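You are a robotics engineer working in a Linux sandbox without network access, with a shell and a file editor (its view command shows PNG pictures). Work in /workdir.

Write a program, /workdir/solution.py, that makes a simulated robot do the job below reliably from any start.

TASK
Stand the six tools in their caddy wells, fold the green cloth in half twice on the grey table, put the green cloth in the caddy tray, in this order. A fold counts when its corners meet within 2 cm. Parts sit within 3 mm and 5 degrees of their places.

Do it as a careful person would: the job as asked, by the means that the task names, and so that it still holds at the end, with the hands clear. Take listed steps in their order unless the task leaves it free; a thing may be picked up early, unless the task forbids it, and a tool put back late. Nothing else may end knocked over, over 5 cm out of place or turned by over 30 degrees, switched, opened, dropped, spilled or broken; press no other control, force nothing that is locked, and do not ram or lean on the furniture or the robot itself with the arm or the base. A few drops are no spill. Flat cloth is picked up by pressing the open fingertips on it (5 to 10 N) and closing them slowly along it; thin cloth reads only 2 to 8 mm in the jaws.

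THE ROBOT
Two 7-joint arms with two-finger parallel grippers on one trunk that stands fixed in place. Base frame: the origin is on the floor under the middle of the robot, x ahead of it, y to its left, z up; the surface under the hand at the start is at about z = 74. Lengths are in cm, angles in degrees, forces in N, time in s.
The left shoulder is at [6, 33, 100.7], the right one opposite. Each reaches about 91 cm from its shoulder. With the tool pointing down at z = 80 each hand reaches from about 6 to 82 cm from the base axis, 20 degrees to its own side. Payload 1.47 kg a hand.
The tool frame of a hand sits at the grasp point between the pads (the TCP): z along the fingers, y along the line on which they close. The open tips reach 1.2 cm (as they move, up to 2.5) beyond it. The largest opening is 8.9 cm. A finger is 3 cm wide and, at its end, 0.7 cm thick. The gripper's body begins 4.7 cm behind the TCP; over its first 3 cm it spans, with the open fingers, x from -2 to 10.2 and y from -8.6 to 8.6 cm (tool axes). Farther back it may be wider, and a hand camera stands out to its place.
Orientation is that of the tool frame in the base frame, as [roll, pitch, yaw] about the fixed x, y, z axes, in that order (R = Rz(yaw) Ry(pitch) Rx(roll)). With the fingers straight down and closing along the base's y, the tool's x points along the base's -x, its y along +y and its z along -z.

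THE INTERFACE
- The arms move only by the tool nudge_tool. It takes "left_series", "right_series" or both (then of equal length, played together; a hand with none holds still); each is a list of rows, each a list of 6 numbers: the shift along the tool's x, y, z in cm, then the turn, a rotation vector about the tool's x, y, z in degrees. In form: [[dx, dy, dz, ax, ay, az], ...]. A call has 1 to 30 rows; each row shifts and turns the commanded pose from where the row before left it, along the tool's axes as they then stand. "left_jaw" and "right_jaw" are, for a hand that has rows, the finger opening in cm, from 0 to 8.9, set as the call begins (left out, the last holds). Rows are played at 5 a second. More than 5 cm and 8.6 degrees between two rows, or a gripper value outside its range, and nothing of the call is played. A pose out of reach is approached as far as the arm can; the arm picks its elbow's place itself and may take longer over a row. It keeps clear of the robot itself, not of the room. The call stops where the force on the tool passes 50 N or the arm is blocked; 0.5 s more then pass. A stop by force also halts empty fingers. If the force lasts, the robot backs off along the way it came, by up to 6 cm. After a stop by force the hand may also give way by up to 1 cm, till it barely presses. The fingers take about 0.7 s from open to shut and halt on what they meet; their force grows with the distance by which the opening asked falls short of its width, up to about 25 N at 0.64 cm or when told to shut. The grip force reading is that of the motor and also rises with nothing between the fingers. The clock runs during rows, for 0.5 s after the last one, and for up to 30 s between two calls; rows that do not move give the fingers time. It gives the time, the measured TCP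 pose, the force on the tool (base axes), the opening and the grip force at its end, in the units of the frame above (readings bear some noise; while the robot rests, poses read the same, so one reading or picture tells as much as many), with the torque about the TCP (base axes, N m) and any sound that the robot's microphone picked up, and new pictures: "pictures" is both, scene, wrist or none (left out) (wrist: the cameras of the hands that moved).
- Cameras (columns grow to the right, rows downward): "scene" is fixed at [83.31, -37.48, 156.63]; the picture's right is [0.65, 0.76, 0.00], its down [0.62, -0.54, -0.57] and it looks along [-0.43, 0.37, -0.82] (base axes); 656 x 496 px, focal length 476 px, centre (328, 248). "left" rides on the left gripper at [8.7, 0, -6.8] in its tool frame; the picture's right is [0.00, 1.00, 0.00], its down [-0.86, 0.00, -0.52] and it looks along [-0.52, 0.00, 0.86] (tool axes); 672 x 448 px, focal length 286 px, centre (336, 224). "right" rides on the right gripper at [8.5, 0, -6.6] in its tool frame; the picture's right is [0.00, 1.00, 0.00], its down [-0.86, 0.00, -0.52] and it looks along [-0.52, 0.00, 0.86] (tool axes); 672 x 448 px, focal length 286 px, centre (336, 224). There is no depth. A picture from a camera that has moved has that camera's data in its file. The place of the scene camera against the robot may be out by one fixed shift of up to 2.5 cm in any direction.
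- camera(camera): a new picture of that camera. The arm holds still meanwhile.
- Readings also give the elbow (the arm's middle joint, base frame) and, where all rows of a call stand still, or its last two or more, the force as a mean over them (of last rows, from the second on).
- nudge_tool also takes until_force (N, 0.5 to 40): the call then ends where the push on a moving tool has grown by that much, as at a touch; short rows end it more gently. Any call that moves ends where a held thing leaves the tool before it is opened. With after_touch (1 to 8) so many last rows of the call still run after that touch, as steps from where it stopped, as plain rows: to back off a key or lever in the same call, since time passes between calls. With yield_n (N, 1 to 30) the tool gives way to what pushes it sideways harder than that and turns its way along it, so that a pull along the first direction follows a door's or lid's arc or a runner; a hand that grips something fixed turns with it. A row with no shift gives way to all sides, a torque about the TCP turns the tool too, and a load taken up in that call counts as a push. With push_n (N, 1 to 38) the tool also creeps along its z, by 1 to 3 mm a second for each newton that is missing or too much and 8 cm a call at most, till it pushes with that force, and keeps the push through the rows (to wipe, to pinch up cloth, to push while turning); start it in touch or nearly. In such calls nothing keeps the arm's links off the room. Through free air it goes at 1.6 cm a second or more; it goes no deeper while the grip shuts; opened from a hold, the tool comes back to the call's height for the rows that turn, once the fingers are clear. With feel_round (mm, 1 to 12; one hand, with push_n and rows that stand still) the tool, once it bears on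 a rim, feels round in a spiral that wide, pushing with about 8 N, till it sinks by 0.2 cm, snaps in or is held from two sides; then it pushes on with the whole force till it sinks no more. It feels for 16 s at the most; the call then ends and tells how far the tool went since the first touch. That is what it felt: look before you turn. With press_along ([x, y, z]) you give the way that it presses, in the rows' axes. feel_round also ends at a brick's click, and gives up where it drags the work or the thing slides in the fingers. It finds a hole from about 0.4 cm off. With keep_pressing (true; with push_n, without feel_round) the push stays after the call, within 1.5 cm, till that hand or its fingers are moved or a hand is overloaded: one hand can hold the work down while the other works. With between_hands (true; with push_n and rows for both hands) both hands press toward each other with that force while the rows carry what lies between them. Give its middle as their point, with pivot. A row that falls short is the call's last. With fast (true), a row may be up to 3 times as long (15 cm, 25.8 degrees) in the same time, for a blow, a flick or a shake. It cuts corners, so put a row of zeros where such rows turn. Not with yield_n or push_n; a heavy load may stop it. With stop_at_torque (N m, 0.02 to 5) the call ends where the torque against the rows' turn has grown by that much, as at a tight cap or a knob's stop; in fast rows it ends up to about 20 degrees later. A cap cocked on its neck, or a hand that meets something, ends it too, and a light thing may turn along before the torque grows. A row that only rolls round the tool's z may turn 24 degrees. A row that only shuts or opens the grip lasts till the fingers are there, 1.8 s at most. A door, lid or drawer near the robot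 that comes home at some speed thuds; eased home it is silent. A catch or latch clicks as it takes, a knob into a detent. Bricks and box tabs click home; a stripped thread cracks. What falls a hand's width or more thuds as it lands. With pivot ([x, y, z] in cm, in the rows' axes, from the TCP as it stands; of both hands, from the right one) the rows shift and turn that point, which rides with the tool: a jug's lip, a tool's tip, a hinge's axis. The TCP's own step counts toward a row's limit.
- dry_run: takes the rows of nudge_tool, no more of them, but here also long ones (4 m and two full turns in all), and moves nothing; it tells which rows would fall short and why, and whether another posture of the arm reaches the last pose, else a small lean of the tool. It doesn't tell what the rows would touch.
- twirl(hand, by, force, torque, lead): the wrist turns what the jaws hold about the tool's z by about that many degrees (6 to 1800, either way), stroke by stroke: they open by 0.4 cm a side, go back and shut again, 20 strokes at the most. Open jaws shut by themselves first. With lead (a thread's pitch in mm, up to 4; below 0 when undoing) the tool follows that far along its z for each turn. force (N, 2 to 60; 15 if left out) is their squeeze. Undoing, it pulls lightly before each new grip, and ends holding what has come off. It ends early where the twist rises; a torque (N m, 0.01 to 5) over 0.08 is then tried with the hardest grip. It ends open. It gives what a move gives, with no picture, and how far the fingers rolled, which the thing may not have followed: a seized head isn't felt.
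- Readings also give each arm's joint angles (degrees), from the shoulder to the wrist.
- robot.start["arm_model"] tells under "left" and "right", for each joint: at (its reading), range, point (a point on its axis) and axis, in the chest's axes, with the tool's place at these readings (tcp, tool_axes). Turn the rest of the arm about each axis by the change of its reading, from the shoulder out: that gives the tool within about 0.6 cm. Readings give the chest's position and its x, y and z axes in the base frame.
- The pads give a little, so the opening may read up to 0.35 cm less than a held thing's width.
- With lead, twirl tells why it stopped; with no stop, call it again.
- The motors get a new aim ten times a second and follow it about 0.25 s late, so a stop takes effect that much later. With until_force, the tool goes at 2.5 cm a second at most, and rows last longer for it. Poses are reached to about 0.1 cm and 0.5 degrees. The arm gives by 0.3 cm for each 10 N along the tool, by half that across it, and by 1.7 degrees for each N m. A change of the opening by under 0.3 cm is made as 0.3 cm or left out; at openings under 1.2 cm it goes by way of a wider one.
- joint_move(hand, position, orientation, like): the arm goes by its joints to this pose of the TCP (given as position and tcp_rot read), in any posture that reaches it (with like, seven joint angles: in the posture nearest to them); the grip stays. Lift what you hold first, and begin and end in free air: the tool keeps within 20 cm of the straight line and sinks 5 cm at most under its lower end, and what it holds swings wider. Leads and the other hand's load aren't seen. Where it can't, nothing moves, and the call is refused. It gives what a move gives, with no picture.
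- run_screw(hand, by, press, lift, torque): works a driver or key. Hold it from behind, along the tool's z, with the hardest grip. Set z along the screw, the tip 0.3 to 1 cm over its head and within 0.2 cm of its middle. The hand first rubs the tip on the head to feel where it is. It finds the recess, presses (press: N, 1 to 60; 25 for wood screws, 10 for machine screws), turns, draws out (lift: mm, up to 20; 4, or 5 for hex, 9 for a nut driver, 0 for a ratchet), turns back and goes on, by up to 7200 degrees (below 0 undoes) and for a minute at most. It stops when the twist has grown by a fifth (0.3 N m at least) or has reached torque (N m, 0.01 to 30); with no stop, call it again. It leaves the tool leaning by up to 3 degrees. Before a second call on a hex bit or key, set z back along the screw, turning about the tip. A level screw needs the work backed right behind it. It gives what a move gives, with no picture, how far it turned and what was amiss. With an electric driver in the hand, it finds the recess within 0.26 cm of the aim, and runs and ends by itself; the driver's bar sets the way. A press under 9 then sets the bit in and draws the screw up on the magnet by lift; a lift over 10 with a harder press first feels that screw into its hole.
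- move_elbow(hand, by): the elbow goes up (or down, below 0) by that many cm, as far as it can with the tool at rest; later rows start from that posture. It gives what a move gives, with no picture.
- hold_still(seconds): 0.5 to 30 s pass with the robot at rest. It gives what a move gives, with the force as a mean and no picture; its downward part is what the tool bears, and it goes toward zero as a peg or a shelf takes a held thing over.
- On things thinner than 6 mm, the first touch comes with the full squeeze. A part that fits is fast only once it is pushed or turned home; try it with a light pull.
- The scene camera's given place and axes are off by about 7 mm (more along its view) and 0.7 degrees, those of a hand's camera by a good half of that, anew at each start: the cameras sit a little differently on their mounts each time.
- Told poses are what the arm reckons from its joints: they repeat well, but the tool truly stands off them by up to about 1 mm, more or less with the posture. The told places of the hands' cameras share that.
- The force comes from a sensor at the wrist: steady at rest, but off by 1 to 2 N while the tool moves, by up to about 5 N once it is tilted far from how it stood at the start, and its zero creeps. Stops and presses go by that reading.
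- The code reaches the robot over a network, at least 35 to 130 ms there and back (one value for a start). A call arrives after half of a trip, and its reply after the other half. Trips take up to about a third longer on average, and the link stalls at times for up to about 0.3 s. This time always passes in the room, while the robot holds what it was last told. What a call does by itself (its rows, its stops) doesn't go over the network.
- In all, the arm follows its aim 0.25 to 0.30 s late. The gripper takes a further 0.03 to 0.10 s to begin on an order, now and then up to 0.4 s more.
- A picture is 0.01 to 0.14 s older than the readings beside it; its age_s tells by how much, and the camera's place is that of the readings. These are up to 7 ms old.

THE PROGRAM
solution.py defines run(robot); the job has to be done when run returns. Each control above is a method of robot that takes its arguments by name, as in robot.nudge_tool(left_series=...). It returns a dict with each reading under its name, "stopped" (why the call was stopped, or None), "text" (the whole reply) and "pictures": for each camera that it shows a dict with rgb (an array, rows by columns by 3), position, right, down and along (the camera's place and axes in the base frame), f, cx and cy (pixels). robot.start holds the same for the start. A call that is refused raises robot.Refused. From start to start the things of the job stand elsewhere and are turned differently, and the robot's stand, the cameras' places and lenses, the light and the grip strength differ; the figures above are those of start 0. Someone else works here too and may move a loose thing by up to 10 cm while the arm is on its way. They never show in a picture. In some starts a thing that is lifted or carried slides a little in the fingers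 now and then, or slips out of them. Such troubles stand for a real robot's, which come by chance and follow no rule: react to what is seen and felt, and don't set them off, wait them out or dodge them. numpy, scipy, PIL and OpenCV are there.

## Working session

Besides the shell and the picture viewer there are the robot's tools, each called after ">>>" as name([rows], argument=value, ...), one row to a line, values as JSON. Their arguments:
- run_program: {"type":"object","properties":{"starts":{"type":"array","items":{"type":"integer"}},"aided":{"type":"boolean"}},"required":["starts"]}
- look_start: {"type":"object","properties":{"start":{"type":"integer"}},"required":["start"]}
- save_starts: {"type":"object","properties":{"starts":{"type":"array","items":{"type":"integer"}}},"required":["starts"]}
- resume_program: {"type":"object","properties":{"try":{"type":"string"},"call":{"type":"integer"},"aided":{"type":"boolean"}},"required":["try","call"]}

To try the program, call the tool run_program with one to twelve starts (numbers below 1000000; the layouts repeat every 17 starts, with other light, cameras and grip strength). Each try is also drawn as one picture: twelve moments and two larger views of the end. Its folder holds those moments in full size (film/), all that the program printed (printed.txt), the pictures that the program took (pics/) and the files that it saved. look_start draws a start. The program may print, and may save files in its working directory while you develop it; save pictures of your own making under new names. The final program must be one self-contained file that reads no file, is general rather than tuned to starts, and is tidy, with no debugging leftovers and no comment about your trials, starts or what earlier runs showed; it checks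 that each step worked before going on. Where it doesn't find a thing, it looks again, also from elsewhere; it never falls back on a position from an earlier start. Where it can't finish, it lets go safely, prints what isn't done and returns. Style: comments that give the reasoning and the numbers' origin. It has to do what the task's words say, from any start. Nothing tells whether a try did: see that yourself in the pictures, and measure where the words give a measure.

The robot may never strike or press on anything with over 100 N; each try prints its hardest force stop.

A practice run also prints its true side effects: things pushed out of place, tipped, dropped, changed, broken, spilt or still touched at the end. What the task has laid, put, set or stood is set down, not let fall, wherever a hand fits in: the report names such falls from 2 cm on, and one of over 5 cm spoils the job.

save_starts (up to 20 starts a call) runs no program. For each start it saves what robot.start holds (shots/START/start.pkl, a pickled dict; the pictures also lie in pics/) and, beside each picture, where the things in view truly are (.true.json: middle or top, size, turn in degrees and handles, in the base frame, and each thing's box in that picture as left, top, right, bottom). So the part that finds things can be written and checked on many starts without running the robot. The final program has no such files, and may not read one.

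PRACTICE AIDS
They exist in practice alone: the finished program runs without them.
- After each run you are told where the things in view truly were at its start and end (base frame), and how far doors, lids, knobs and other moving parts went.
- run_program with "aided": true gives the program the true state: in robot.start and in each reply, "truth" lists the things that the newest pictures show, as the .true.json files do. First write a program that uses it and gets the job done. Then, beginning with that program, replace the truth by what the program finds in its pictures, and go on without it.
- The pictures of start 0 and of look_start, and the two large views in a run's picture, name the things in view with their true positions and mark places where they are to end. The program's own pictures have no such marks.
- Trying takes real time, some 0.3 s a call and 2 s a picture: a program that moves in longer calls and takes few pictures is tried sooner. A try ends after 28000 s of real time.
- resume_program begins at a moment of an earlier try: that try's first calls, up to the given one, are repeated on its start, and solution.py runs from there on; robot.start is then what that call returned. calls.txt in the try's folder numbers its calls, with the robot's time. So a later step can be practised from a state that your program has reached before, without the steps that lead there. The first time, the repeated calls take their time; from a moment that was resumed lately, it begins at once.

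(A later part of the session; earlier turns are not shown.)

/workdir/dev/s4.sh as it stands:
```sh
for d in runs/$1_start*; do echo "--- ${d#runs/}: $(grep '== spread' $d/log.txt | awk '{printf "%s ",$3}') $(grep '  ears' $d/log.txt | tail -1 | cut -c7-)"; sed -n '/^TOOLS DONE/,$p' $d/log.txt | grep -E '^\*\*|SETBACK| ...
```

>>> run_program(starts=[200,201,202,203,204,205,206,207,208,209,210,211], aided=true)

```text
start 200: the program ran to its end; ended at 1071 s after 424 calls; force stops 0; side effects: none; picture: runs/052_start200/film.png
truly, at the start (base frame, cm): putty pot middle [37.7, 6.9, 76.9], turned 159.0 degrees; lens fluid bottle middle [44.1, 3.9, 77.4], turned 159.0 degrees; air blower middle [44.8, 13.8, 79.8], turned 159.0 degrees; red lens brush middle [51.0, 11.9, 78.8], turned 159.0 degrees; screen spray middle [38.3, 15.8, 79.5], turned 159.0 degrees; swab tube middle [49.4, 2.9, 78.5], turned 159.0 degrees; green cloth middle [34.7, -22.5, 75.9], its own corners [[43.0, -15.4, 74.5], [32.5, -19.7, 74.1], [26.1, -32.0, 74.1], [43.0, -21.2, 74.1]], 23% lying open; grey table top [58.5, -42.2, 74.0], turned -90.0 degrees; caddy tray top [43.5, 9.2, 74.4], turned 159.0 degrees; thumb nut middle [46.3, 39.2, 83.6], turned -90.0 degrees; scrap tray middle [48.5, 30.5, 75.2], turned -90.0 degrees; cleaning caddy middle [41.6, 4.5, 75.2], turned 159.0 degrees; battery cell middle [46.3, 42.1, 78.1], turned -90.0 degrees; contact lid middle [46.3, 45.5, 82.2], turned -90.0 degrees; cell frame middle [46.3, 45.5, 81.0], turned -90.0 degrees; scorched cell middle [46.3, 44.4, 78.1], turned -90.0 degrees
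truly, at the end (base frame, cm): putty pot middle [31.6, -4.7, 76.9], turned 159.0 degrees; lens fluid bottle middle [45.0, -4.4, 77.4], turned -164.0 degrees; air blower middle [37.6, -7.0, 79.8], turned 146.0 degrees; red lens brush middle [39.4, -2.3, 78.8], turned 158.0 degrees; screen spray middle [43.2, -9.2, 79.5], turned 159.0 degrees; swab tube middle [33.5, 0.1, 78.5], turned 159.0 degrees; green cloth middle [43.9, 9.1, 74.9], its own corners [[47.8, -1.2, 75.2], [48.2, -0.1, 74.8], [47.7, -0.6, 75.4], [48.8, -0.4, 75.2]], 26% lying open; grey table top [58.5, -42.2, 74.0], turned -90.0 degrees; caddy tray top [43.5, 9.2, 74.4], turned 159.0 degrees; thumb nut middle [46.3, 39.2, 83.6], turned -90.0 degrees; contact lid middle [46.3, 45.5, 82.2], turned -90.0 degrees; cell frame middle [46.3, 45.5, 81.0], turned -90.0 degrees; powerpack base middle [46.3, 45.5, 79.0], turned -90.0 degrees; cell stand middle [46.3, 60.5, 75.1], turned -90.0 degrees; scrap tray middle [48.5, 30.5, 75.2], turned -90.0 degrees
Not done: put the cloth in the tray (the cloth won't lie as it should).

start 201: the program ran to its end; ended at 1101 s after 431 calls; force stops 0; side effects: none; picture: runs/052_start201/film.png
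truly, at the start (base frame, cm): putty pot middle [39.5, 12.1, 76.9], turned -164.0 degrees; lens fluid bottle middle [46.3, 13.6, 77.4], turned -164.0 degrees; air blower middle [40.8, 21.9, 79.8], turned -164.0 degrees; red lens brush middle [46.9, 24.2, 78.8], turned -164.0 degrees; screen spray middle [34.5, 19.5, 79.5], turned -164.0 degrees; swab tube middle [51.1, 16.0, 78.5], turned -164.0 degrees; green cloth middle [43.7, -20.4, 75.6], its own corners [[49.2, -10.2, 74.1], [41.9, -16.1, 74.1], [33.0, -29.9, 74.1], [48.7, -23.2, 74.4]], 26% lying open; grey table top [63.5, -37.2, 74.0], turned -90.0 degrees; caddy tray top [42.6, 17.4, 74.4], turned -164.0 degrees; thumb nut middle [51.3, 44.2, 83.6], turned -90.0 degrees; cleaning caddy middle [44.0, 12.6, 75.2], turned -164.0 degrees; scrap tray middle [53.5, 35.5, 75.2], turned -90.0 degrees; contact lid middle [51.3, 50.5, 82.2], turned -90.0 degrees; battery cell middle [51.3, 47.1, 78.1], turned -90.0 degrees; cell frame middle [51.3, 50.5, 81.0], turned -90.0 degrees; scorched cell middle [51.3, 49.4, 78.1], turned -90.0 degrees
truly, at the end (base frame, cm): putty pot middle [41.8, -0.8, 76.9], turned -163.0 degrees; lens fluid bottle middle [52.2, 7.6, 77.4], turned -124.0 degrees; air blower middle [47.9, 1.0, 79.8], turned -164.0 degrees; red lens brush middle [46.5, 5.9, 78.8], turned -163.0 degrees; screen spray middle [53.7, 2.8, 79.5], turned -164.0 degrees; swab tube middle [40.4, 4.1, 78.5], turned -163.0 degrees; green cloth middle [42.4, 17.3, 75.0], its own corners [[52.4, 14.0, 76.0], [49.9, 11.3, 75.1], [51.7, 11.9, 74.8], [51.2, 11.8, 74.9]], 26% lying open; grey table top [63.5, -37.2, 74.0], turned -90.0 degrees; caddy tray top [42.6, 17.4, 74.4], turned -164.0 degrees; thumb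 nut middle [51.3, 44.2, 83.6], turned -90.0 degrees; contact lid middle [51.3, 50.5, 82.2], turned -90.0 degrees; thumb nut middle [51.3, 56.8, 83.6], turned -90.0 degrees; cell frame middle [51.3, 50.5, 81.0], turned -90.0 degrees; powerpack base middle [51.3, 50.5, 79.0], turned -90.0 degrees; scrap tray middle [53.5, 35.5, 75.2], turned -90.0 degrees; new cell middle [51.3, 65.5, 77.7], turned -90.0 degrees
Not done: put the cloth in the tray (the cloth won't lie as it should).

start 202: the program ran to its end; ended at 758 s after 309 calls; force stops 0; side effects: none; picture: runs/052_start202/film.png
truly, at the start (base frame, cm): putty pot middle [38.6, 13.5, 76.9], turned -125.0 degrees; lens fluid bottle middle [43.1, 18.9, 77.4], turned -125.0 degrees; air blower middle [33.5, 21.9, 79.8], turned -125.0 degrees; red lens brush middle [36.9, 27.5, 78.8], turned -125.0 degrees; screen spray middle [30.1, 16.1, 79.5], turned -125.0 degrees; swab tube middle [45.3, 23.8, 78.5], turned -125.0 degrees; green cloth middle [43.9, -19.5, 75.5], its own corners [[51.0, -10.1, 74.1], [42.5, -16.4, 74.1], [33.3, -31.0, 74.1], [53.4, -23.3, 74.1]], 27% lying open; grey table top [58.5, -32.2, 74.0], turned -90.0 degrees; caddy tray top [37.8, 19.5, 74.4], turned -125.0 degrees; cleaning caddy middle [41.9, 16.7, 75.2], turned -125.0 degrees; thumb nut middle [46.3, 49.2, 83.6], turned -90.0 degrees; scrap tray middle [48.5, 40.5, 75.2], turned -90.0 degrees; contact lid middle [46.3, 55.5, 82.2], turned -90.0 degrees; cell frame middle [46.3, 55.5, 81.0], turned -90.0 degrees
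truly, at the end (base frame, cm): putty pot middle [48.5, 4.9, 76.9], turned -125.0 degrees; lens fluid bottle middle [51.5, 17.9, 77.4], turned -94.0 degrees; air blower middle [52.0, 10.0, 79.8], turned -125.0 degrees; red lens brush middle [48.0, 13.0, 78.8], turned -120.0 degrees; screen spray middle [55.6, 15.1, 79.5], turned -125.0 degrees; swab tube middle [44.4, 7.7, 78.5], turned -125.0 degrees; green cloth middle [39.0, 19.2, 74.9], its own corners [[49.1, 21.2, 75.4], [49.4, 21.4, 74.5], [49.3, 21.3, 74.7], [49.2, 21.7, 75.2]], 25% lying open; grey table top [58.5, -32.2, 74.0], turned -90.0 degrees; caddy tray top [37.7, 19.6, 74.4], turned -125.0 degrees; contact lid middle [46.3, 55.5, 82.2], turned -90.0 degrees; cell frame middle [46.3, 55.5, 81.0], turned -90.0 degrees; powerpack base middle [46.3, 55.5, 79.0], turned -90.0 degrees; scrap tray middle [48.5, 40.5, 75.2], turned -90.0 degrees
Done.

start 203: the program ran to its end; ended at 572 s after 217 calls; force stops 0; side effects: none; picture: runs/052_start203/film.png
truly, at the start (base frame, cm): putty pot middle [42.4, 9.6, 76.9], turned -129.0 degrees; lens fluid bottle middle [47.1, 14.7, 77.4], turned -129.0 degrees; air blower middle [37.8, 18.3, 79.8], turned -129.0 degrees; red lens brush middle [41.5, 23.7, 78.8], turned -129.0 degrees; screen spray middle [34.0, 12.8, 79.5], turned -129.0 degrees; swab tube middle [49.7, 19.5, 78.5], turned -129.0 degrees; green cloth middle [47.5, -25.3, 75.9], its own corners [[53.0, -15.9, 74.1], [44.0, -21.2, 74.1], [37.8, -35.1, 74.1], [50.8, -25.6, 74.1]], 20% lying open; grey table top [63.5, -37.2, 74.0], turned -90.0 degrees; caddy tray top [41.9, 15.7, 74.4], turned -129.0 degrees; cleaning caddy middle [45.8, 12.6, 75.2],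 turned -129.0 degrees; scrap tray middle [53.5, 35.5, 75.2], turned -90.0 degrees; thumb nut middle [51.3, 44.2, 83.6], turned -90.0 degrees; battery cell middle [51.3, 47.1, 78.1], turned -90.0 degrees; contact lid middle [51.3, 50.5, 82.2], turned -90.0 degrees
truly, at the end (base frame, cm): putty pot middle [51.6, 0.3, 76.9], turned -129.0 degrees; lens fluid bottle middle [55.4, 13.1, 77.4], turned -106.0 degrees; air blower middle [55.6, 5.4, 79.8], turned -130.0 degrees; red lens brush middle [51.7, 8.5, 78.8], turned -129.0 degrees; screen spray middle [59.3, 10.0, 79.5], turned -129.0 degrees; swab tube middle [47.8, 3.4, 78.5], turned -129.0 degrees; caddy tray top [41.9, 15.8, 74.4], turned -129.0 degrees; thumb nut middle [51.3, 44.2, 83.6], turned -90.0 degrees; contact lid middle [51.3, 50.5, 82.2], turned -90.0 degrees; thumb nut middle [51.3, 56.8, 83.6], turned -90.0 degrees; cell frame middle [51.3, 50.5, 81.0], turned -90.0 degrees; powerpack base middle [51.3, 50.5, 79.0], turned -90.0 degrees; scrap tray middle [53.5, 35.5, 75.2], turned -90.0 degrees; cell stand middle [51.3, 65.5, 75.1], turned -90.0 degrees
Done.

start 204: the program ran to its end; ended at 506 s after 194 calls; force stops 0; side effects: none; picture: runs/052_start204/film.png
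truly, at the start (base frame, cm): putty pot middle [41.5, 10.2, 76.9], turned -91.0 degrees; lens fluid bottle middle [42.1, 17.2, 77.4], turned -91.0 degrees; air blower middle [32.6, 14.3, 79.8], turned -91.0 degrees; red lens brush middle [32.2, 20.8, 78.8], turned -91.0 degrees; screen spray middle [33.0, 7.6, 79.5], turned -91.0 degrees; swab tube middle [41.2, 22.5, 78.5], turned -91.0 degrees; green cloth middle [52.0, -23.1, 75.6], its own corners [[56.9, -13.6, 74.1], [49.6, -18.9, 74.1], [45.6, -36.6, 74.1], [61.5, -19.9, 74.1]], 27% lying open; grey table top [63.5, -37.2, 74.0], turned -90.0 degrees; caddy tray top [37.4, 14.8, 74.4], turned -91.0 degrees; cleaning caddy middle [42.4, 14.7, 75.2], turned -91.0 degrees; scrap tray middle [53.5, 35.5, 75.2], turned -90.0 degrees; thumb nut middle [51.3, 44.2, 83.6], turned -90.0 degrees; battery cell middle [51.3, 47.1, 78.1], turned -90.0 degrees; contact lid middle [51.3, 50.5, 82.2], turned -90.0 degrees; cell frame middle [51.3, 50.5, 81.0], turned -90.0 degrees; scorched cell middle [51.3, 49.4, 78.1], turned -90.0 degrees
truly, at the end (base frame, cm): putty pot middle [54.2, 8.2, 76.9], turned -91.0 degrees; lens fluid bottle middle [49.5, 20.7, 77.4], turned -121.0 degrees; air blower middle [54.4, 14.6, 79.8], turned -91.0 degrees; red lens brush middle [49.4, 14.8, 78.8], turned -91.0 degrees; screen spray middle [54.5, 20.6, 79.5], turned -90.0 degrees; swab tube middle [49.2, 8.4, 78.5], turned -91.0 degrees; green cloth middle [37.9, 15.5, 74.8], its own corners [[45.6, 22.8, 74.7], [45.7, 22.5, 74.9], [45.8, 22.2, 75.4], [45.3, 22.7, 74.5]], 26% lying open; grey table top [63.5, -37.2, 74.0], turned -90.0 degrees; caddy tray top [37.2, 14.6, 74.4], turned -91.0 degrees; thumb nut middle [51.3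, 44.2, 83.6], turned -90.0 degrees; contact lid middle [51.3, 50.5, 82.2], turned -90.0 degrees; thumb nut middle [51.3, 56.8, 83.6], turned -90.0 degrees; cell frame middle [51.3, 50.5, 81.0], turned -90.0 degrees; powerpack base middle [51.3, 50.5, 79.0], turned -90.0 degrees; scrap tray middle [53.5, 35.5, 75.2], turned -90.0 degrees; new cell middle [51.3, 65.5, 77.7], turned -90.0 degrees
Done.

start 205: the program ran to its end; ended at 887 s after 355 calls; force stops 0; side effects: none; picture: runs/052_start205/film.png
truly, at the start (base frame, cm): putty pot middle [45.2, 3.5, 76.9], turned 52.0 degrees; lens fluid bottle middle [40.5, -1.7, 77.4], turned 52.0 degrees; air blower middle [49.8, -5.2, 79.8], turned 52.0 degrees; red lens brush middle [46.2, -10.6, 78.8], turned 52.0 degrees; screen spray middle [53.5, 0.4, 79.5], turned 52.0 degrees; swab tube middle [38.0, -6.5, 78.5], turned 52.0 degrees; green cloth middle [36.2, -38.8, 76.1], its own corners [[42.7, -30.0, 74.1], [33.1, -36.1, 74.1], [27.5, -49.4, 74.1], [42.8, -38.8, 74.2]], 19% lying open; grey table top [58.5, -47.2, 74.0], turned -90.0 degrees; caddy tray top [45.7, -2.7, 74.4], turned 52.0 degrees; cleaning caddy middle [41.8, 0.4, 75.2], turned 52.0 degrees; scrap tray middle [48.5, 25.5, 75.2], turned -90.0 degrees; thumb nut middle [46.3, 34.2, 83.6], turned -90.0 degrees; orange t-shirt middle [83.7, -47.9, 78.4], its own corners (two of the hem, then the upper outer ends) [[74.3, -48.7, 74.3], [84.7, -46.1, 74.2], [75.6, -60.8, 75.2], [76.8, -42.0, 74.1]], the middle of its top edge [94.7, -51.1, 74.5], 12% lying open
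truly, at the end (base frame, cm): putty pot middle [35.9, 12.6, 76.9], turned 52.0 degrees; lens fluid bottle middle [32.2, -0.2, 77.4], turned 10.0 degrees; air blower middle [32.0, 7.6, 79.8], turned 52.0 degrees; red lens brush middle [35.8, 4.5, 78.8], turned 52.0 degrees; screen spray middle [28.3, 2.9, 79.5], turned 46.0 degrees; swab tube middle [39.7, 9.6, 78.5], turned 51.0 degrees; green cloth middle [45.3, -2.8, 74.9], its own corners [[34.5, -4.4, 75.4], [34.8, -3.9, 74.8], [34.6, -3.9, 74.6], [35.4, -4.0, 76.2]], 26% lying open; grey table top [58.5, -47.2, 74.0], turned -90.0 degrees; caddy tray top [45.7, -2.7, 74.4], turned 52.0 degrees; thumb nut middle [46.3, 46.8, 83.6], turned -90.0 degrees; contact lid middle [46.3, 40.5, 82.2], turned -90.0 degrees; thumb nut middle [46.3, 34.2, 83.6], turned -90.0 degrees; cell frame middle [46.3, 40.5, 81.0], turned -90.0 degrees; powerpack base middle [46.3, 40.5, 79.0], turned -90.0 degrees; cell stand middle [46.3, 55.5, 75.1], turned -90.0 degrees; scrap tray middle [48.5, 25.5, 75.2], turned -90.0 degrees
Done.

start 206: the program ran to its end; ended at 851 s after 330 calls; force stops 0; side effects: none; picture: runs/052_start206/film.png
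truly, at the start (base frame, cm): putty pot middle [38.2, 14.7, 76.9], turned 87.0 degrees; lens fluid bottle middle [37.2, 7.7, 77.4], turned 87.0 degrees; air blower middle [46.9, 10.1, 79.8], turned 87.0 degrees; red lens brush middle [47.0, 3.6, 78.8], turned 87.0 degrees; screen spray middle [46.8, 16.8, 79.5], turned 87.0 degrees; swab tube middle [37.9, 2.4, 78.5], turned 87.0 degrees; green cloth middle [44.5, -22.7, 75.7], its own corners [[51.0, -13.9, 74.2], [42.4, -20.2, 74.1], [34.7, -29.7, 74.1], [54.2, -20.1, 74.1]], 25% lying open; grey table top [58.5, -42.2, 74.0], turned -90.0 degrees; caddy tray top [42.1, 9.9, 74.4], turned 87.0 degrees; cleaning caddy middle [37.1, 10.2, 75.2], turned 87.0 degrees; thumb nut middle [46.3, 39.2, 83.6], turned -90.0 degrees; scrap tray middle [48.5, 30.5, 75.2], turned -90.0 degrees; contact lid middle [46.3, 45.5, 82.2], turned -90.0 degrees; battery cell middle [46.3, 42.1, 78.1], turned -90.0 degrees; cell frame middle [46.3, 45.5, 81.0], turned -90.0 degrees; scorched cell middle [46.3, 44.4, 78.1], turned -90.0 degrees
truly, at the end (base frame, cm): putty pot middle [25.3, 16.8, 76.9], turned 90.0 degrees; lens fluid bottle middle [29.5, 4.1, 77.4], turned 41.0 degrees; air blower middle [24.9, 10.4, 79.8], turned 87.0 degrees; red lens brush middle [29.8, 10.2, 78.8], turned 83.0 degrees; screen spray middle [24.6, 4.5, 79.5], turned 85.0 degrees; swab tube middle [30.2, 16.5, 78.5], turned 87.0 degrees; green cloth middle [42.0, 10.0, 74.9], its own corners [[33.3, 3.3, 74.6], [34.9, 2.9, 74.5], [34.6, 3.0, 75.1], [33.7, 2.7, 74.9]], 26% lying open; caddy tray top [42.0, 9.8, 74.4], turned 87.0 degrees; thumb nut middle [46.3, 39.2, 83.6], turned -90.0 degrees; thumb nut middle [46.3, 51.8, 83.6], turned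 -90.0 degrees; contact lid middle [46.3, 45.5, 82.2], turned -90.0 degrees; cell frame middle [46.3, 45.5, 81.0], turned -90.0 degrees; powerpack base middle [46.3, 45.5, 79.0], turned -90.0 degrees; new cell middle [46.3, 60.5, 77.7], turned -90.0 degrees; cell stand middle [46.3, 60.5, 75.1], turned -90.0 degrees; scrap tray middle [48.5, 30.5, 75.2], turned -90.0 degrees
Done.

start 207: the program ran to its end; ended at 689 s after 270 calls; force stops 0; side effects: none; picture: runs/052_start207/film.png
truly, at the start (base frame, cm): putty pot middle [44.9, 8.7, 76.9], turned 94.0 degrees; lens fluid bottle middle [44.9, 1.7, 77.4], turned 94.0 degrees; air blower middle [54.1, 5.4, 79.8], turned 94.0 degrees; red lens brush middle [55.1, -1.0, 78.8], turned 94.0 degrees; screen spray middle [53.1, 12.1, 79.5], turned 94.0 degrees; swab tube middle [46.3, -3.5, 78.5], turned 94.0 degrees; green cloth middle [39.2, -26.8, 75.6], its own corners [[46.1, -18.1, 74.1], [37.2, -22.1, 74.1], [29.3, -36.1, 74.1], [47.8, -25.8, 74.2]], 25% lying open; grey table top [58.5, -42.2, 74.0], turned -90.0 degrees; caddy tray top [49.4, 4.6, 74.4], turned 94.0 degrees; cleaning caddy middle [44.4, 4.2, 75.2], turned 94.0 degrees; scrap tray middle [48.5, 30.5, 75.2], turned -90.0 degrees; thumb nut middle [46.3, 39.2, 83.6], turned -90.0 degrees; contact lid middle [46.3, 45.5, 82.2], turned -90.0 degrees; cell frame middle [46.3, 45.5, 81.0], turned -90.0 degrees; orange t-shirt middle [83.7, -42.9, 78.4], its own corners (two of the hem, then the upper outer ends) [[74.3, -43.7, 74.3], [84.7, -41.1, 74.2], [75.6, -55.8, 75.2], [76.8, -37.0, 74.1]], the middle of its top edge [94.7, -46.1, 74.5], 12% lying open; powerpack base middle [46.3, 45.5, 79.0], turned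 -90.0 degrees
truly, at the end (base frame, cm): putty pot middle [31.8, 9.3, 76.9], turned 94.0 degrees; lens fluid bottle middle [37.6, -2.7, 77.4], turned 50.0 degrees; air blower middle [32.3, 2.8, 79.8], turned 95.0 degrees; red lens brush middle [37.1, 3.3, 78.8], turned 92.0 degrees; screen spray middle [32.7, -3.1, 79.5], turned 94.0 degrees; swab tube middle [36.7, 9.6, 78.5], turned 93.0 degrees; green cloth middle [49.3, 4.5, 74.8], its own corners [[42.4, -3.5, 75.0], [42.4, -4.1, 74.8], [42.3, -3.4, 74.7], [42.5, -3.5, 74.5]], 26% lying open; caddy tray top [49.3, 4.6, 74.4], turned 94.0 degrees; thumb nut middle [46.3, 39.2, 83.6], turned -90.0 degrees; contact lid middle [46.3, 45.5, 82.2], turned -90.0 degrees; cell frame middle [46.3, 45.5, 81.0], turned -90.0 degrees; powerpack base middle [46.3, 45.5, 79.0], turned -90.0 degrees; cell stand middle [46.3, 60.5, 75.1], turned -90.0 degrees; scrap tray middle [48.5, 30.5, 75.2], turned -90.0 degrees
truly, parts that move: brown mailer right front ear turns from 90 (shut) to 0 (open) degrees: -0 at the start, -0 to -0 on the way, -0 at the end
Done.

start 208: the program ran to its end; ended at 592 s after 221 calls; force stops 0; side effects: none; picture: runs/052_start208/film.png
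truly, at the start (base frame, cm): putty pot middle [38.0, -3.3, 76.9], turned -171.0 degrees; lens fluid bottle middle [45.0, -2.7, 77.4], turned -171.0 degrees; air blower middle [40.5, 6.2, 79.8], turned -171.0 degrees; red lens brush middle [46.9, 7.8, 78.8], turned -171.0 degrees; screen spray middle [34.0, 4.7, 79.5], turned -171.0 degrees; swab tube middle [50.1, -0.8, 78.5], turned -171.0 degrees; green cloth middle [44.2, -34.0, 75.8], its own corners [[51.1, -27.5, 74.1], [42.3, -30.9, 74.1], [36.5, -44.6, 74.1], [52.9, -31.3, 74.1]], 21% lying open; grey table top [63.5, -52.2, 74.0], turned -90.0 degrees; caddy tray top [41.8, 1.6, 74.4], turned -171.0 degrees; cleaning caddy middle [42.6, -3.4, 75.2], turned -171.0 degrees; thumb nut middle [51.3, 29.2, 83.6], turned -90.0 degrees; scrap tray middle [53.5, 20.5, 75.2], turned -90.0 degrees; contact lid middle [51.3, 35.5, 82.2], turned -90.0 degrees; battery cell middle [51.3, 32.1, 78.1], turned -90.0 degrees; cell frame middle [51.3, 35.5, 81.0], turned -90.0 degrees; scorched cell middle [51.3, 34.4, 78.1], turned -90.0 degrees
truly, at the end (base frame, cm): putty pot middle [38.5, -16.2, 76.9], turned -171.0 degrees; lens fluid bottle middle [49.9, -9.3, 77.4], turned -140.0 degrees; air blower middle [44.8, -15.3, 79.8], turned -171.0 degrees; red lens brush middle [44.0, -10.3, 78.8], turned -171.0 degrees; screen spray middle [50.8, -14.3, 79.5], turned -171.0 degrees; swab tube middle [37.7, -11.3, 78.5], turned -171.0 degrees; green cloth middle [41.8, 1.8, 74.8], its own corners [[50.9, -4.3, 74.6], [50.6, -4.3, 74.5], [49.8, -4.6, 75.0], [50.4, -4.3, 74.9]], 26% lying open; caddy tray top [41.7, 1.7, 74.4], turned -171.0 degrees; thumb nut middle [51.3, 41.8, 83.6], turned -90.0 degrees; contact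 lid middle [51.3, 35.5, 82.2], turned -90.0 degrees; cell frame middle [51.3, 35.5, 81.0], turned -90.0 degrees; thumb nut middle [51.3, 29.2, 83.6], turned -90.0 degrees; cell stand middle [51.3, 50.5, 75.1], turned -90.0 degrees; powerpack base middle [51.3, 35.5, 79.0], turned -90.0 degrees
truly, parts that move: brown mailer right front ear turns from 90 (shut) to 0 (open) degrees: -0 at the start, -0 to -0 on the way, -0 at the end; brown mailer front wall turns from 90 (shut) to 0 (open) degrees: 0 at the start, 0 to 0 on the way, 0 at the end
Done.

start 209: the program ran to its end; ended at 525 s after 198 calls; force stops 0; side effects: none; picture: runs/052_start209/film.png
truly, at the start (base frame, cm): putty pot middle [39.1, -3.1, 76.9], turned -87.0 degrees; lens fluid bottle middle [39.3, 4.0, 77.4], turned -87.0 degrees; air blower middle [29.9, 0.6, 79.8], turned -87.0 degrees; red lens brush middle [29.1, 7.0, 78.8], turned -87.0 degrees; screen spray middle [30.7, -6.1, 79.5], turned -87.0 degrees; swab tube middle [38.1, 9.2, 78.5], turned -87.0 degrees; green cloth middle [39.4, -24.9, 76.0], its own corners [[46.8, -17.4, 74.6], [37.9, -22.0, 74.1], [34.9, -37.3, 74.1], [45.3, -22.1, 74.1]], 23% lying open; grey table top [58.5, -42.2, 74.0], turned -90.0 degrees; caddy tray top [34.7, 1.3, 74.4], turned -87.0 degrees; cleaning caddy middle [39.7, 1.5, 75.2], turned -87.0 degrees; thumb nut middle [46.3, 39.2, 83.6], turned -90.0 degrees; scrap tray middle [48.5, 30.5, 75.2], turned -90.0 degrees
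truly, at the end (base frame, cm): putty pot middle [52.3, -4.0, 76.9], turned -88.0 degrees; lens fluid bottle middle [46.6, 8.1, 77.4], turned -133.0 degrees; air blower middle [51.9, 2.5, 79.8], turned -87.0 degrees; red lens brush middle [46.9, 2.2, 78.8], turned -87.0 degrees; screen spray middle [51.7, 8.5, 79.5], turned -87.0 degrees; swab tube middle [47.2, -4.3, 78.5], turned -87.0 degrees; green cloth middle [35.8, 1.7, 74.9], its own corners [[42.8, 9.6, 75.2], [43.3, 9.1, 75.4], [43.2, 9.3, 75.7], [42.6, 9.5, 74.6]], 26% lying open; caddy tray top [34.8, 1.2, 74.4], turned -87.0 degrees; thumb nut middle [46.3, 39.2, 83.6], turned -90.0 degrees; contact lid middle [46.3, 45.5, 82.2], turned -90.0 degrees; cell frame middle [46.3, 45.5, 81.0], turned -90.0 degrees; battery cell middle [46.3, 42.1, 78.1], turned -90.0 degrees; powerpack base middle [46.3, 45.5, 79.0], turned -90.0 degrees; scrap tray middle [48.5, 30.5, 75.2], turned -90.0 degrees
Done.

start 210: the program ran to its end; ended at 700 s after 276 calls; force stops 0; side effects: none; picture: runs/052_start210/film.png
truly, at the start (base frame, cm): putty pot middle [44.4, 12.8, 76.9], turned 122.0 degrees; lens fluid bottle middle [47.6, 6.6, 77.4], turned 122.0 degrees; air blower middle [54.1, 14.2, 79.8], turned 122.0 degrees; red lens brush middle [58.0, 8.9, 78.8], turned 122.0 degrees; screen spray middle [50.2, 19.6, 79.5], turned 122.0 degrees; swab tube middle [51.3, 2.6, 78.5], turned 122.0 degrees; green cloth middle [44.3, -29.9, 75.6], its own corners [[51.2, -20.2, 74.1], [43.2, -25.9, 74.1], [33.8, -39.2, 74.1], [49.8, -34.7, 74.1]], 24% lying open; grey table top [63.5, -42.2, 74.0], turned -90.0 degrees; caddy tray top [50.3, 11.2, 74.4], turned 122.0 degrees;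 cleaning caddy middle [46.1, 8.6, 75.2], turned 122.0 degrees; thumb nut middle [51.3, 39.2, 83.6], turned -90.0 degrees; scrap tray middle [53.5, 30.5, 75.2], turned -90.0 degrees; contact lid middle [51.3, 45.5, 82.2], turned -90.0 degrees; battery cell middle [51.3, 42.1, 78.1], turned -90.0 degrees; cell frame middle [51.3, 45.5, 81.0], turned -90.0 degrees; scorched cell middle [51.3, 44.4, 78.1], turned -90.0 degrees
truly, at the end (base frame, cm): putty pot middle [32.6, 7.1, 76.9], turned 121.0 degrees; lens fluid bottle middle [43.5, -0.6, 77.4], turned 160.0 degrees; air blower middle [36.1, 1.8, 79.8], turned 122.0 degrees; red lens brush middle [40.3, 4.4, 78.8], turned 123.0 degrees; screen spray middle [39.4, -3.4, 79.5], turned 121.0 degrees; swab tube middle [36.9, 9.8, 78.5], turned 123.0 degrees; green cloth middle [51.0, 11.1, 74.8], its own corners [[48.4, 1.2, 74.7], [48.4, 1.1, 74.5], [48.1, 0.9, 75.4], [48.2, 0.5, 74.7]], 26% lying open; grey table top [63.5, -42.2, 74.0], turned -90.0 degrees; caddy tray top [50.4, 11.2, 74.4], turned 122.0 degrees; thumb nut middle [51.3, 39.2, 83.6], turned -90.0 degrees; thumb nut middle [51.3, 51.8, 83.6], turned -90.0 degrees; contact lid middle [51.3, 45.5, 82.2], turned -90.0 degrees; cell frame middle [51.3, 45.5, 81.0], turned -90.0 degrees; powerpack base middle [51.3, 45.5, 79.0], turned -90.0 degrees; new cell middle [51.3, 60.5, 77.7], turned -90.0 degrees; cell stand middle [51.3, 60.5, 75.1], turned -90.0 degrees
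Done.

start 211: the program ran to its end; ended at 627 s after 246 calls; force stops 0; side effects: none; picture: runs/052_start211/film.png
truly, at the start (base frame, cm): putty pot middle [45.5, 17.9, 76.9], turned 88.0 degrees; lens fluid bottle middle [44.7, 10.9, 77.4], turned 88.0 degrees; air blower middle [54.3, 13.5, 79.8], turned 88.0 degrees; red lens brush middle [54.6, 7.0, 78.8], turned 88.0 degrees; screen spray middle [54.1, 20.2, 79.5], turned 88.0 degrees; swab tube middle [45.5, 5.5, 78.5], turned 88.0 degrees; green cloth middle [40.6, -21.8, 76.0], its own corners [[46.8, -15.1, 74.5], [37.4, -18.1, 74.1], [34.9, -33.4, 74.1], [48.5, -22.4, 74.1]], 22% lying open; grey table top [58.5, -32.2, 74.0], turned -90.0 degrees; caddy tray top [49.5, 13.2, 74.4], turned 88.0 degrees; cleaning caddy middle [44.5, 13.4, 75.2], turned 88.0 degrees; thumb nut middle [46.3, 49.2, 83.6], turned -90.0 degrees; scrap tray middle [48.5, 40.5, 75.2], turned -90.0 degrees; contact lid middle [46.3, 55.5, 82.2], turned -90.0 degrees; cell frame middle [46.3, 55.5, 81.0], turned -90.0 degrees
truly, at the end (base frame, cm): putty pot middle [32.6, 19.9, 76.9], turned 88.0 degrees; lens fluid bottle middle [37.2, 7.3, 77.4], turned 43.0 degrees; air blower middle [32.3, 13.5, 79.8], turned 88.0 degrees; red lens brush middle [37.3, 13.3, 78.8], turned 87.0 degrees; screen spray middle [32.2, 7.5, 79.5], turned 88.0 degrees; swab tube middle [37.5, 19.7, 78.5], turned 88.0 degrees; green cloth middle [49.7, 13.1, 74.8], its own corners [[42.3, 5.7, 74.7], [41.6, 6.3, 75.1], [41.6, 6.4, 75.4], [41.8, 5.6, 74.5]], 26% lying open; grey table top [58.5, -32.2, 74.0], turned -90.0 degrees; caddy tray top [49.5, 13.2, 74.4], turned 88.0 degrees; thumb nut middle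 [46.3, 49.2, 83.6], turned -90.0 degrees; contact lid middle [46.3, 55.5, 82.2], turned -90.0 degrees; cell frame middle [46.3, 55.5, 81.0], turned -90.0 degrees; powerpack base middle [46.3, 55.5, 79.0], turned -90.0 degrees; scrap tray middle [48.5, 40.5, 75.2], turned -90.0 degrees
Done.
```

```bash
cd /workdir && bash dev/s4.sh 052 | cut -c1-330
```

```text
--- 052_start200: 233 736 844 934 952 988 956 944 490 518 567 870 985 952 950   A0.2/0.2^0.7 B1.0/1.0 C0.3/0.5 D0.3/0.1^0.2
aim1 0.9 0.1 | SETBACK the fingers didn't get a good pinch
aim1 1.4 0.4 | SETBACK the fingers didn't get a good pinch
aim1 1.5 0.6 | sides 1 [32.82 15.86 31.64 16.53] [1.49 0.82 0.04 0.06] [0.7 1.2 0.] [2.6 -1.2 0.4]
aim1 -0.7 0.1 | SETBACK the fingers didn't get a good pinch
aim1 -0.6 -0.5 | SETBACK the fingers didn't get a good pinch
aim1 -0.5 -0.6 | sides 1 [31.48 15.26 31.66 15.71] [0.08 0.08 0.39 0.03] [0.1 -0.1 0.7] [-1.8 -0.7 1.]
edge 18.52 | sides 1 [30.79 15.22 30.99 15.48] [0.21 0.15 0.09 0.06] [0.1 0.1 0.9] [-1.9 -0.7 1.]
over 1.70 0.50 | gripped 2 0.28 max 30.7  386 | sides 2 [15.89 16.29 16.3 16.18] [0.33 0.69 0.63 0.17] [1.1 2.1 0.8] [0.3 1.4 0.8] [1.8 0.1 0.1] max 2.5
sides 2 [15.89 16.09 16.23 16.19] [0.39 0.96 0.69 0.15] [-0.6 2.1 0.6] [-1.1 1.2 0.6] [-1.8 0.2 0.2] max 2.2
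over 2.28 0.49 | sides 2 [15.9 16.08 16.25 16.12] [0.39 0.95 0.7 0.13] [-1.2 1.2 0.6] [-0.7 2.1 0.4] [-1.8 0.3 0.2] max 2.3
over 2.53 -4.49e-15 | tray plan 10.3 (135, 40, 2.1, np.float64(0.87), 141) [36.54 25.5 97.36 -156.72 0. -0.] [46.42 2.54 76.5 -156.72 -15.81 36.74]
gripped 4 0.59 max 1.9  414 | laid 0.45 max 1.8  420 | END the cloth won't lie as it should
--- 052_start201: 259 602 979 988 994 861 996 287 378 499 603 742 914 967   A1.0/0.3^0.7 B0.9/0.5^0.5 C0.5/0.6 D0.2/0.7
aim1 0.2 0.4 | sides 1 [31.94 15.96 31.67 15.69] [0.3 0.18 0.18 0.09] [0.2 0.2 0.] [-0.1 0.1 0.6]
edge 23.55 | sides 1 [31.49 16.11 31.15 15.68] [0.34 0.49 0.55 0.12] [-0.2 -0.2 0.1] [-0.1 0.1 0.5]
over 1.39 0.99 | gripped 2 0.29 max 31.3  241 | aim1 0.2 0.7 | sides 1 [33.01 16.32 31.86 15.68] [0.37 1.39 1.41 0.1] [-1.8 -1. 0.8] [-0.1 1.6 0.5]
sides 1 [32.03 16.17 31.93 15.67] [0.48 1. 1.43 0.04] [-1.8 -0.3 1.4] [-0.2 1.8 0.5]
over 1.59 -3.50e-15 | gripped 2 0.29 max 32.4  400 | sides 2 [16.05 17.69 16.39 15.62] [1.13 2.86 0.09 0.57] [-1.3 -1.5 1.2] [1.8 0.4 0.4] [0.2 0.2 0.] max 3.7
sides 2 [16.01 17.53 16.16 15.64] [1.13 2.95 0.05 0.46] [-1.6 -1.7 1.3] [1.6 0.2 0.9] [-0.1 0. 0.2] max 3.7
over 2.57 0.99 | tray plan 10.1 (135, 40, 2.1, np.float64(0.87), 150) [27.02 25.91 97.33 -118.71 0. -0.] [48.91 13.92 76.5 -118.71 -35.08 19.21]
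gripped 4 0.45 max 4.3  421 | laid 0.35 max 4.1  427 | END the cloth won't lie as it should
--- 052_start202: 262 544 882 1003 923 922 992   A0.5/0.6^0.2 B0.5/0.4^0.4 C0.3/0.3 D0.3/0.4
aim1 -0.1 0.0 | sides 1 [32.54 16.05 31.85 16.01] [0.32 0.31 0.23 0.17] [-0.2 0.4 0.4] [-0.4 0.4 0.7]
aim1 0.1 -0.3 | sides 1 [32.5 15.85 31.47 15.99] [0.33 0.39 0.2 0.11] [-0.1 -0.2 0.4] [-0.2 -0.3 0.1]
edge 18.52 | sides 1 [31.82 15.38 30.83 15.75] [0.47 0.53 0.19 0.13] [-0. -0.1 0.5] [-0.2 -0.2 0.1]
over 1.84 0.99 | gripped 2 0.3 max 31.4  268 | sides 2 [16.09 15.89 16.15 15.96] [0.69 0.11 0.4 0.04] [-0.6 0.2 1.2] [-0.8 0. 0.8] [-0.3 0.2 0.1] max 1.4
sides 2 [16.19 15.88 16.13 16.04] [0.63 0.31 0.25 0.03] [-0.7 0.7 1.6] [-0.9 0.5 1.1] [-0.3 0.4 0.3] max 1.9
over 2.29 0.49 | sides 2 [16.23 15.89 16.09 16.05] [0.66 0.42 0.26 0.05] [-0.7 0.7 1.6] [-0.9 0.5 1.] [-0.3 0.4 0.3] max 1.9
over 2.57 0.49 | tray plan 9.0 (135, 10, 1.6, np.float64(1.59), 130) [20.2 16.15 97.33 -79.65 0. 0.] [45.09 20.7 76. -79.65 -9.84 -1.8]
gripped 4 0.48 max 1.1  296 | laid 0.44 max 0.9  302 | sides 2 [16.08 16.16 16.58 15.84] [0.18 0.47 0.52 0.21] [0.3 -0.1 0.9] [-0.1 -0.3 0.7] [0.1 -0. 0.2] max 1.0
DONE 753.4 
--- 052_start203: 194 770 726 993   A0.3/0.3 B0.4/0.3 C0.4/0.4^0.3 D0.6/0.3^1.0
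aim1 0.0 0.3 | sides 1 [32.13 15.74 31.55 16.07] [0.25 0.39 0.29 0.28] [0.2 -0.6 0.2] [-0.2 -0.2 0.2]
edge 23.49 | sides 1 [31.36 15.97 31.13 16.08] [0.24 0.67 0.32 0.33] [0.2 -0.3 1.1] [-0.1 -0.1 0.2]
over 1.39 0.99 | gripped 2 0.29 max 31.7  177 | sides 2 [16.05 16.27 16. 16.03] [0.46 0.2 0.26 0.05] [-0.9 0.2 0.9] [-0.8 0. 0.4] [-0.1 0.2 0.2] max 1.3
sides 2 [15.97 16.32 16. 16.11] [0.48 0.44 0.25 0.03] [-1.3 0.8 1.9] [-1.3 0.6 1.4] [-0.4 0.6 0.9] max 2.4
over 2.19 -4.49e-15 | sides 2 [15.97 16.27 16.01 16.09] [0.47 0.44 0.26 0.03] [-1.4 0.8 1.7] [-1.4 0.6 1.2] [-0.6 0.6 0.9] max 2.4
over 2.52 -4.49e-15 | tray plan 9.0 (135, 10, 1.6, np.float64(1.57), 129) [24.35 13.93 97.38 -84.02 0. 0.] [49.56 16.57 76. -84.02 -9.95 -1.04]
gripped 4 0.61 max 1.8  205 | laid 0.43 max 1.6  211 | sides 2 [15.97 15.95 16.29 16.02] [0.33 0.23 0.33 0.22] [0.1 -0.1 0.9] [-0.2 -0.3 0.3] [0. 0. 0.2] max 0.9
DONE 567.8 
--- 052_start204: 260 534 967   A0.5/0.7 B0.1/0.1^0.2 C0.5/0.1^0.8 D0.4/0.3
aim1 0.1 -0.0 | sides 1 [32.27 16.11 31.71 16.05] [0.34 0.36 0.14 0.24] [-0.1 -0.3 0.9] [-0.5 -0.5 0.4]
edge 23.53 | sides 1 [31.65 16.11 31. 16.01] [0.36 0.31 0.32 0.25] [-0.1 0.1 1.2] [-0.4 -0.5 0.4]
over 1.53 1.99 | gripped 2 0.28 max 31.8  160 | sides 2 [16.09 16.09 16.06 15.9] [0.48 0.28 0.27 0.05] [-0.4 0.7 1.4] [-0.8 0.7 0.4] [-0.5 0.5 0.3] max 1.6
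sides 2 [16.22 16.21 15.89 15.93] [0.59 0.32 0.17 0.05] [-0.4 0.8 1.5] [-0.7 0.8 0.5] [-0.5 0.5 0.4] max 1.7
over 2.53 -4.49e-15 | tray plan 9.1 (135, 10, 1.6, np.float64(1.56), 101) [24.43 2.62 97.36 -46.46 0. 0.] [42.8 20.08 76. -46.46 -7.25 -6.89]
gripped 4 0.45 max 1.3  183 | laid 0.45 max 1.5  189 | sides 2 [16.09 15.89 16.09 16.01] [0.26 0.47 0.18 0.16] [0.5 0.5 0.9] [0.2 0.4 0.4] [-0.1 0.3 0.2] max 1.1
DONE 501.7 
--- 052_start205: 185 541 481 566 573 977 983 817 968 988 969   A0.5/0.4 B0.8/0.9 C0.5/0.0 D0.5/0.3^0.8
aim1 0.1 0.1 | sides 1 [32.09 16.12 31.5 15.58] [0.39 0.31 0.08 0.06] [-0.3 -0.1 0.4] [0.4 0.5 0.2]
edge 18.51 | sides 1 [31.33 15.95 31.35 15.52] [0.35 0.44 0.19 0.14] [-0.6 0.3 0.8] [0.5 0.7 0.2]
over 1.27 1.99 | sides 1 [31.11 15.9 31.32 15.51] [0.29 0.5 0.17 0.11] [-0.5 0.3 0.8] [0.5 0.6 0.2]
over 1.60 0.50 | gripped 2 0.27 max 31.3  314 | sides 2 [15.78 16.35 15.93 16.1] [0.33 0.4 0.29 0.12] [-0.3 -0.6 2.4] [-0.7 0. 1.2] [0.5 -0.5 0.1] max 2.5
sides 2 [15.73 16.25 15.94 16.12] [0.27 0.4 0.25 0.1] [-0.6 -0.4 2.6] [-1. 0.2 1.4] [0.3 -0.4 0.4] max 2.7
over 2.30 1.49 | sides 2 [15.7 16.23 15.97 16.12] [0.25 0.36 0.26 0.13] [-0.6 -0.3 2.7] [-1. 0.2 1.4] [0.3 -0.3 0.4] max 2.8
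over 2.54 0.49 | tray plan 10.3 (135, 40, 2.1, np.float64(0.87), 32) [63.17 -0.64 97.36 -263.08 -0. -0.] [38.37 -3.65 76.5 -263.08 39.71 4.82]
gripped 4 0.59 max 1.2  342 | laid 0.44 max 1.1  348 | sides 2 [16.12 16.42 16.06 15.89] [0.15 0.46 0.15 0.29] [0.4 -0.7 1.6] [-0.5 -0.2 0.8] [0.1 -0.2 0.2] max 1.8
DONE 884.0 
--- 052_start206: 238 539 942 978 987 861 863 984 954 947   A0.3/0.1 B0.4/0.4^1.1 C0.5/0.4 D0.3/0.1
aim1 -0.3 0.5 | SETBACK the fingers didn't get a good pinch
aim1 -1.1 0.2 | SETBACK the fingers didn't get a good pinch
aim1 -1.2 0.0 | sides 1 [32.03 16.06 31.16 16.05] [0.3 0.57 0.39 0.1] [0.5 0.3 0.] [-1.9 0.1 0.]
edge 18.50 | sides 1 [31.34 15.78 30.77 15.94] [0.29 0.41 0.01 0.08] [-0.6 -0.2 0.4] [-1.9 0.3 0.1]
over 1.27 1.99 | sides 1 [31.17 15.83 30.95 15.96] [0.27 0.44 0.04 0.12] [-0.5 -0.1 0.4] [-1.9 0.2 0.1]
over 1.47 0.50 | gripped 2 0.29 max 31.5  289 | sides 2 [15.88 16.21 16.54 16.09] [0.3 0.33 0.41 0.45] [-0.8 -1.1 0.5] [-0.8 -0.2 0.4] [-0.2 -1.9 0.] max 1.9
sides 2 [16.09 16.02 16.19 16.26] [0.54 0.24 0.39 0.39] [-0.8 1.2 1.1] [-0.8 2.1 1.] [-0.1 2.3 0.5] max 2.4
over 2.21 0.49 | sides 2 [15.96 15.97 16.18 16.25] [0.5 0.33 0.39 0.38] [-1. 1.3 1.1] [-1. 2.1 0.8] [-0.3 2.3 0.3] max 2.5
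over 2.64 0.49 | tray plan 9.9 (135, 40, 2.1, np.float64(0.87), 75) [55.05 21.95 97.25 -227.67 9.32 10.44] [36.66 5.2 76.5 -227.67 29.57 26.94]
gripped 4 0.67 max 2.5  317 | laid 0.4 max 2.2  323 | sides 2 [16.48 16.12 16.28 15.9] [0.14 0.44 0.25 0.44] [0.1 0.3 0.6] [-0.3 1.2 0.4] [0.3 1.6 0.1] max 1.7
DONE 846.7 
--- 052_start207: 240 705 757 702 893 979 983   A0.2/0.0 B0.6/0.2^0.2 C0.5/0.5 D0.3/0.5^0.6
aim1 0.2 0.5 | sides 1 [31.98 16.08 32.03 16.01] [0.51 0.13 0.14 0.22] [-0.1 0.2 0.3] [-0.3 -0.1 0.5]
edge 18.52 | sides 1 [31.2 16.01 31.13 15.91] [0.56 0.23 0.02 0.19] [-0.2 0.3 0.4] [-0.3 -0.1 0.5]
over 1.30 0.99 | sides 1 [30.95 16.01 30.95 15.9] [0.52 0.25 0.14 0.19] [-0.2 0.3 0.4] [-0.3 -0.1 0.5]
over 1.53 0.50 | gripped 2 0.33 max 31.3  229 | sides 2 [16.27 16.03 15.69 16.01] [0.67 0.24 0.44 0.17] [-0.7 0.3 0.4] [-1.1 0.4 0.1] [-0. 0.3 0.1] max 1.2
sides 2 [16.21 15.95 15.76 16.08] [0.62 0.45 0.4 0.13] [-1. 0.6 1.] [-0.3 0.6 0.6] [-1.3 0.7 0.4] max 1.5
over 2.22 0.99 | sides 2 [16.17 15.89 15.73 16.02] [0.62 0.48 0.39 0.12] [-1.1 0.6 0.9] [-0.4 0.6 0.6] [-1.4 0.7 0.3] max 1.6
over 2.60 -4.49e-15 | tray plan 9.7 (135, 40, 2.1, np.float64(0.87), 97) [60.82 18.37 97.29 -220.14 13.13 12.31] [44.76 -0.68 76.5 -220.14 25.78 30.58]
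gripped 4 0.47 max 1.6  257 | laid 0.45 max 1.6  263 | sides 2 [16.2 16.39 16.03 16.03] [0.05 0.34 0.35 0.26] [0. 0.1 0.5] [-0.6 0.1 0.3] [0.1 0.2 0.2] max 0.7
DONE 685.4 
--- 052_start208: 206 750 611 783 970   A0.1/0.3 B0.7/0.4 C1.5/0.8 D0.1/0.2
aim1 -0.3 -0.3 | sides 1 [32.27 15.84 31.47 15.82] [0.31 0.48 0.04 0.13] [-0.2 -0.2 0.] [-0.2 -0.5 0.1]
edge 23.49 | sides 1 [31.67 15.99 30.71 15.61] [0.23 0.52 0.39 0.08] [-0.1 -0.2 0.1] [-0.2 -0.4 0.1]
over 1.76 1.49 | gripped 2 0.28 max 31.5  189 | sides 2 [15.81 15.93 16.04 16.25] [0.48 0.23 0.39 0.18] [0.1 0.3 0.5] [-0.1 0.3 0.3] [-0.4 0.2 0.1] max 0.6
sides 2 [16.1 15.91 16. 16.26] [0.54 0.58 0.42 0.14] [0.2 0.5 0.9] [-0.1 0.4 0.6] [-0.3 0.2 0.2] max 1.0
over 2.77 0.99 | tray plan 10.3 (135, 40, 2.1, np.float64(0.88), 144) [27.52 12.29 97.12 -126.36 0. -0.] [47.45 -2.38 76.5 -126.36 -32.21 23.72]
gripped 4 0.48 max 0.6  210 | laid 0.44 max 1.0  216 | sides 2 [16. 16.13 16.27 16.09] [0.02 0.3 0.41 0.24] [0.8 0.2 0.5] [0.2 -0. 0.4] [-0.3 0. 0.1] max 1.2
DONE 588.8 
--- 052_start209: 231 485 957   A0.2/0.2^0.7 B0.7/0.3 C0.4/0.3 D0.6/0.6
aim1 -0.0 0.2 | sides 1 [32.12 16.17 31.17 15.91] [0.05 0.49 0.19 0.12] [-0.1 -0.8 0.] [-0.4 -0.7 0.7]
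edge 18.50 | sides 1 [30.67 16.12 30.95 15.74] [0.1 0.54 0.12 0.31] [-0.1 -0.5 0.9] [-0.4 -0.7 0.8]
over 1.69 0.99 | gripped 2 0.29 max 32.1  166 | sides 2 [16.23 16.34 16.32 15.77] [0.53 0.23 0.29 0.14] [-1.1 0.4 1.3] [-0.6 0.5 0.8] [-0.8 0.3 0.6] max 1.7
sides 2 [16.16 16.07 16.29 15.92] [0.54 0.09 0.15 0.2] [-1.1 0.5 1.5] [-0.6 0.6 0.8] [-0.7 0.4 0.5] max 1.9
over 2.56 0.49 | tray plan 10.0 (135, 30, 1.6, np.float64(1.09), 92) [22.92 -11.9 97.34 -42.62 0. 0.] [40.07 6.73 76. -42.62 -20.31 -22.08]
gripped 4 0.49 max 1.4  187 | laid 0.43 max 1.3  193 | sides 2 [16.38 15.67 16.24 15.99] [0.22 0.27 0.12 0.24] [0.2 0.6 1.1] [0.4 0.7 0.8] [-0.1 0.2 0.6] max 1.3
DONE 521.6 
--- 052_start210: 229 592 471 415 452 939 986   A0.4/0.4 B1.4/0.4 C0.4/0.3^0.4 D0.3/0.3^0.3
SETBACK the left arm doesn't get there
aim1 -0.4 0.4 | sides 1 [31.97 16.23 31.73 16.02] [0.18 0.31 0.16 0.02] [0. 0. 0.7] [-0.7 -0.1 0.4]
edge 23.53 | sides 1 [31.75 16.19 31.24 16.05] [0.23 0.53 0.6 0.01] [-0.2 0.4 0.9] [-0.6 -0.2 0.4]
over 1.56 0.50 | gripped 2 0.28 max 31.0  244 | sides 2 [16.56 15.95 15.81 16.44] [0.83 0.27 0.39 0.18] [0.1 0. 1.] [0.6 -0.4 0.2] [0.7 -0.6 0.] max 1.3
sides 2 [16.57 15.91 15.8 16.46] [0.83 0.3 0.4 0.18] [0.1 0.1 1.1] [0.6 -0.4 0.2] [0.6 -0.6 0.] max 1.4
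over 2.64 0.49 | tray plan 9.6 (135, 40, 2.1, np.float64(0.87), 116) [54.32 28.92 97.25 -192.17 14.77 18.92] [49.08 4.6 76.5 -192.17 8.43 39.1]
gripped 4 0.44 max 1.4  265 | laid 0.44 max 1.4  271 | sides 2 [16.6 16.39 16.07 16.3] [0.36 0.5 0.35 0.27] [-0. 0.4 0.9] [0.1 -0.1 0.2] [-0.4 0.5 0.2] max 1.0
DONE 696.5 
--- 052_start211: 215 413 868 869 828 985   A0.9/0.9^0.3 B0.2/0.1 C0.5/0.4^0.4 D0.3/0.2^0.3
aim1 0.4 -0.0 | sides 1 [31.91 15.98 31.42 15.96] [0.41 0.38 0.08 0.14] [-0.1 -0.6 0.2] [0.6 0.4 0.4]
edge 18.53 | sides 1 [30.73 15.85 30.72 15.92] [0.51 0.35 0.05 0.18] [-0. -0.4 0.7] [0.6 0.5 0.5]
over 1.52 1.49 | gripped 2 0.33 max 31.4  214 | sides 2 [16.49 15.74 16.07 16.09] [0.8 0.41 0.34 0.1] [0.3 0.7 1.3] [0.5 0.6 0.9] [0.3 -0.4 0.2] max 1.6
sides 2 [16.39 15.66 16.05 16.21] [0.87 0.35 0.29 0.09] [0.1 0.9 1.7] [0.3 0.8 1.5] [0.1 -0.4 0.4] max 1.9
over 2.49 0.49 | tray plan 9.4 (135, 40, 2.1, np.float64(0.84), 84) [62.58 25.43 97.4 -226.96 20.87 21.55] [44.29 8.34 76.5 -226.96 29.23 27.3]
gripped 4 0.48 max 1.1  235 | laid 0.44 max 1.1  241 | sides 2 [16.32 15.86 16.1 15.99] [0.13 0.53 0.23 0.18] [0.8 0.2 0.9] [0.7 0.2 0.6] [0.1 -0.5 0.2] max 1.2
DONE 623.4 
```

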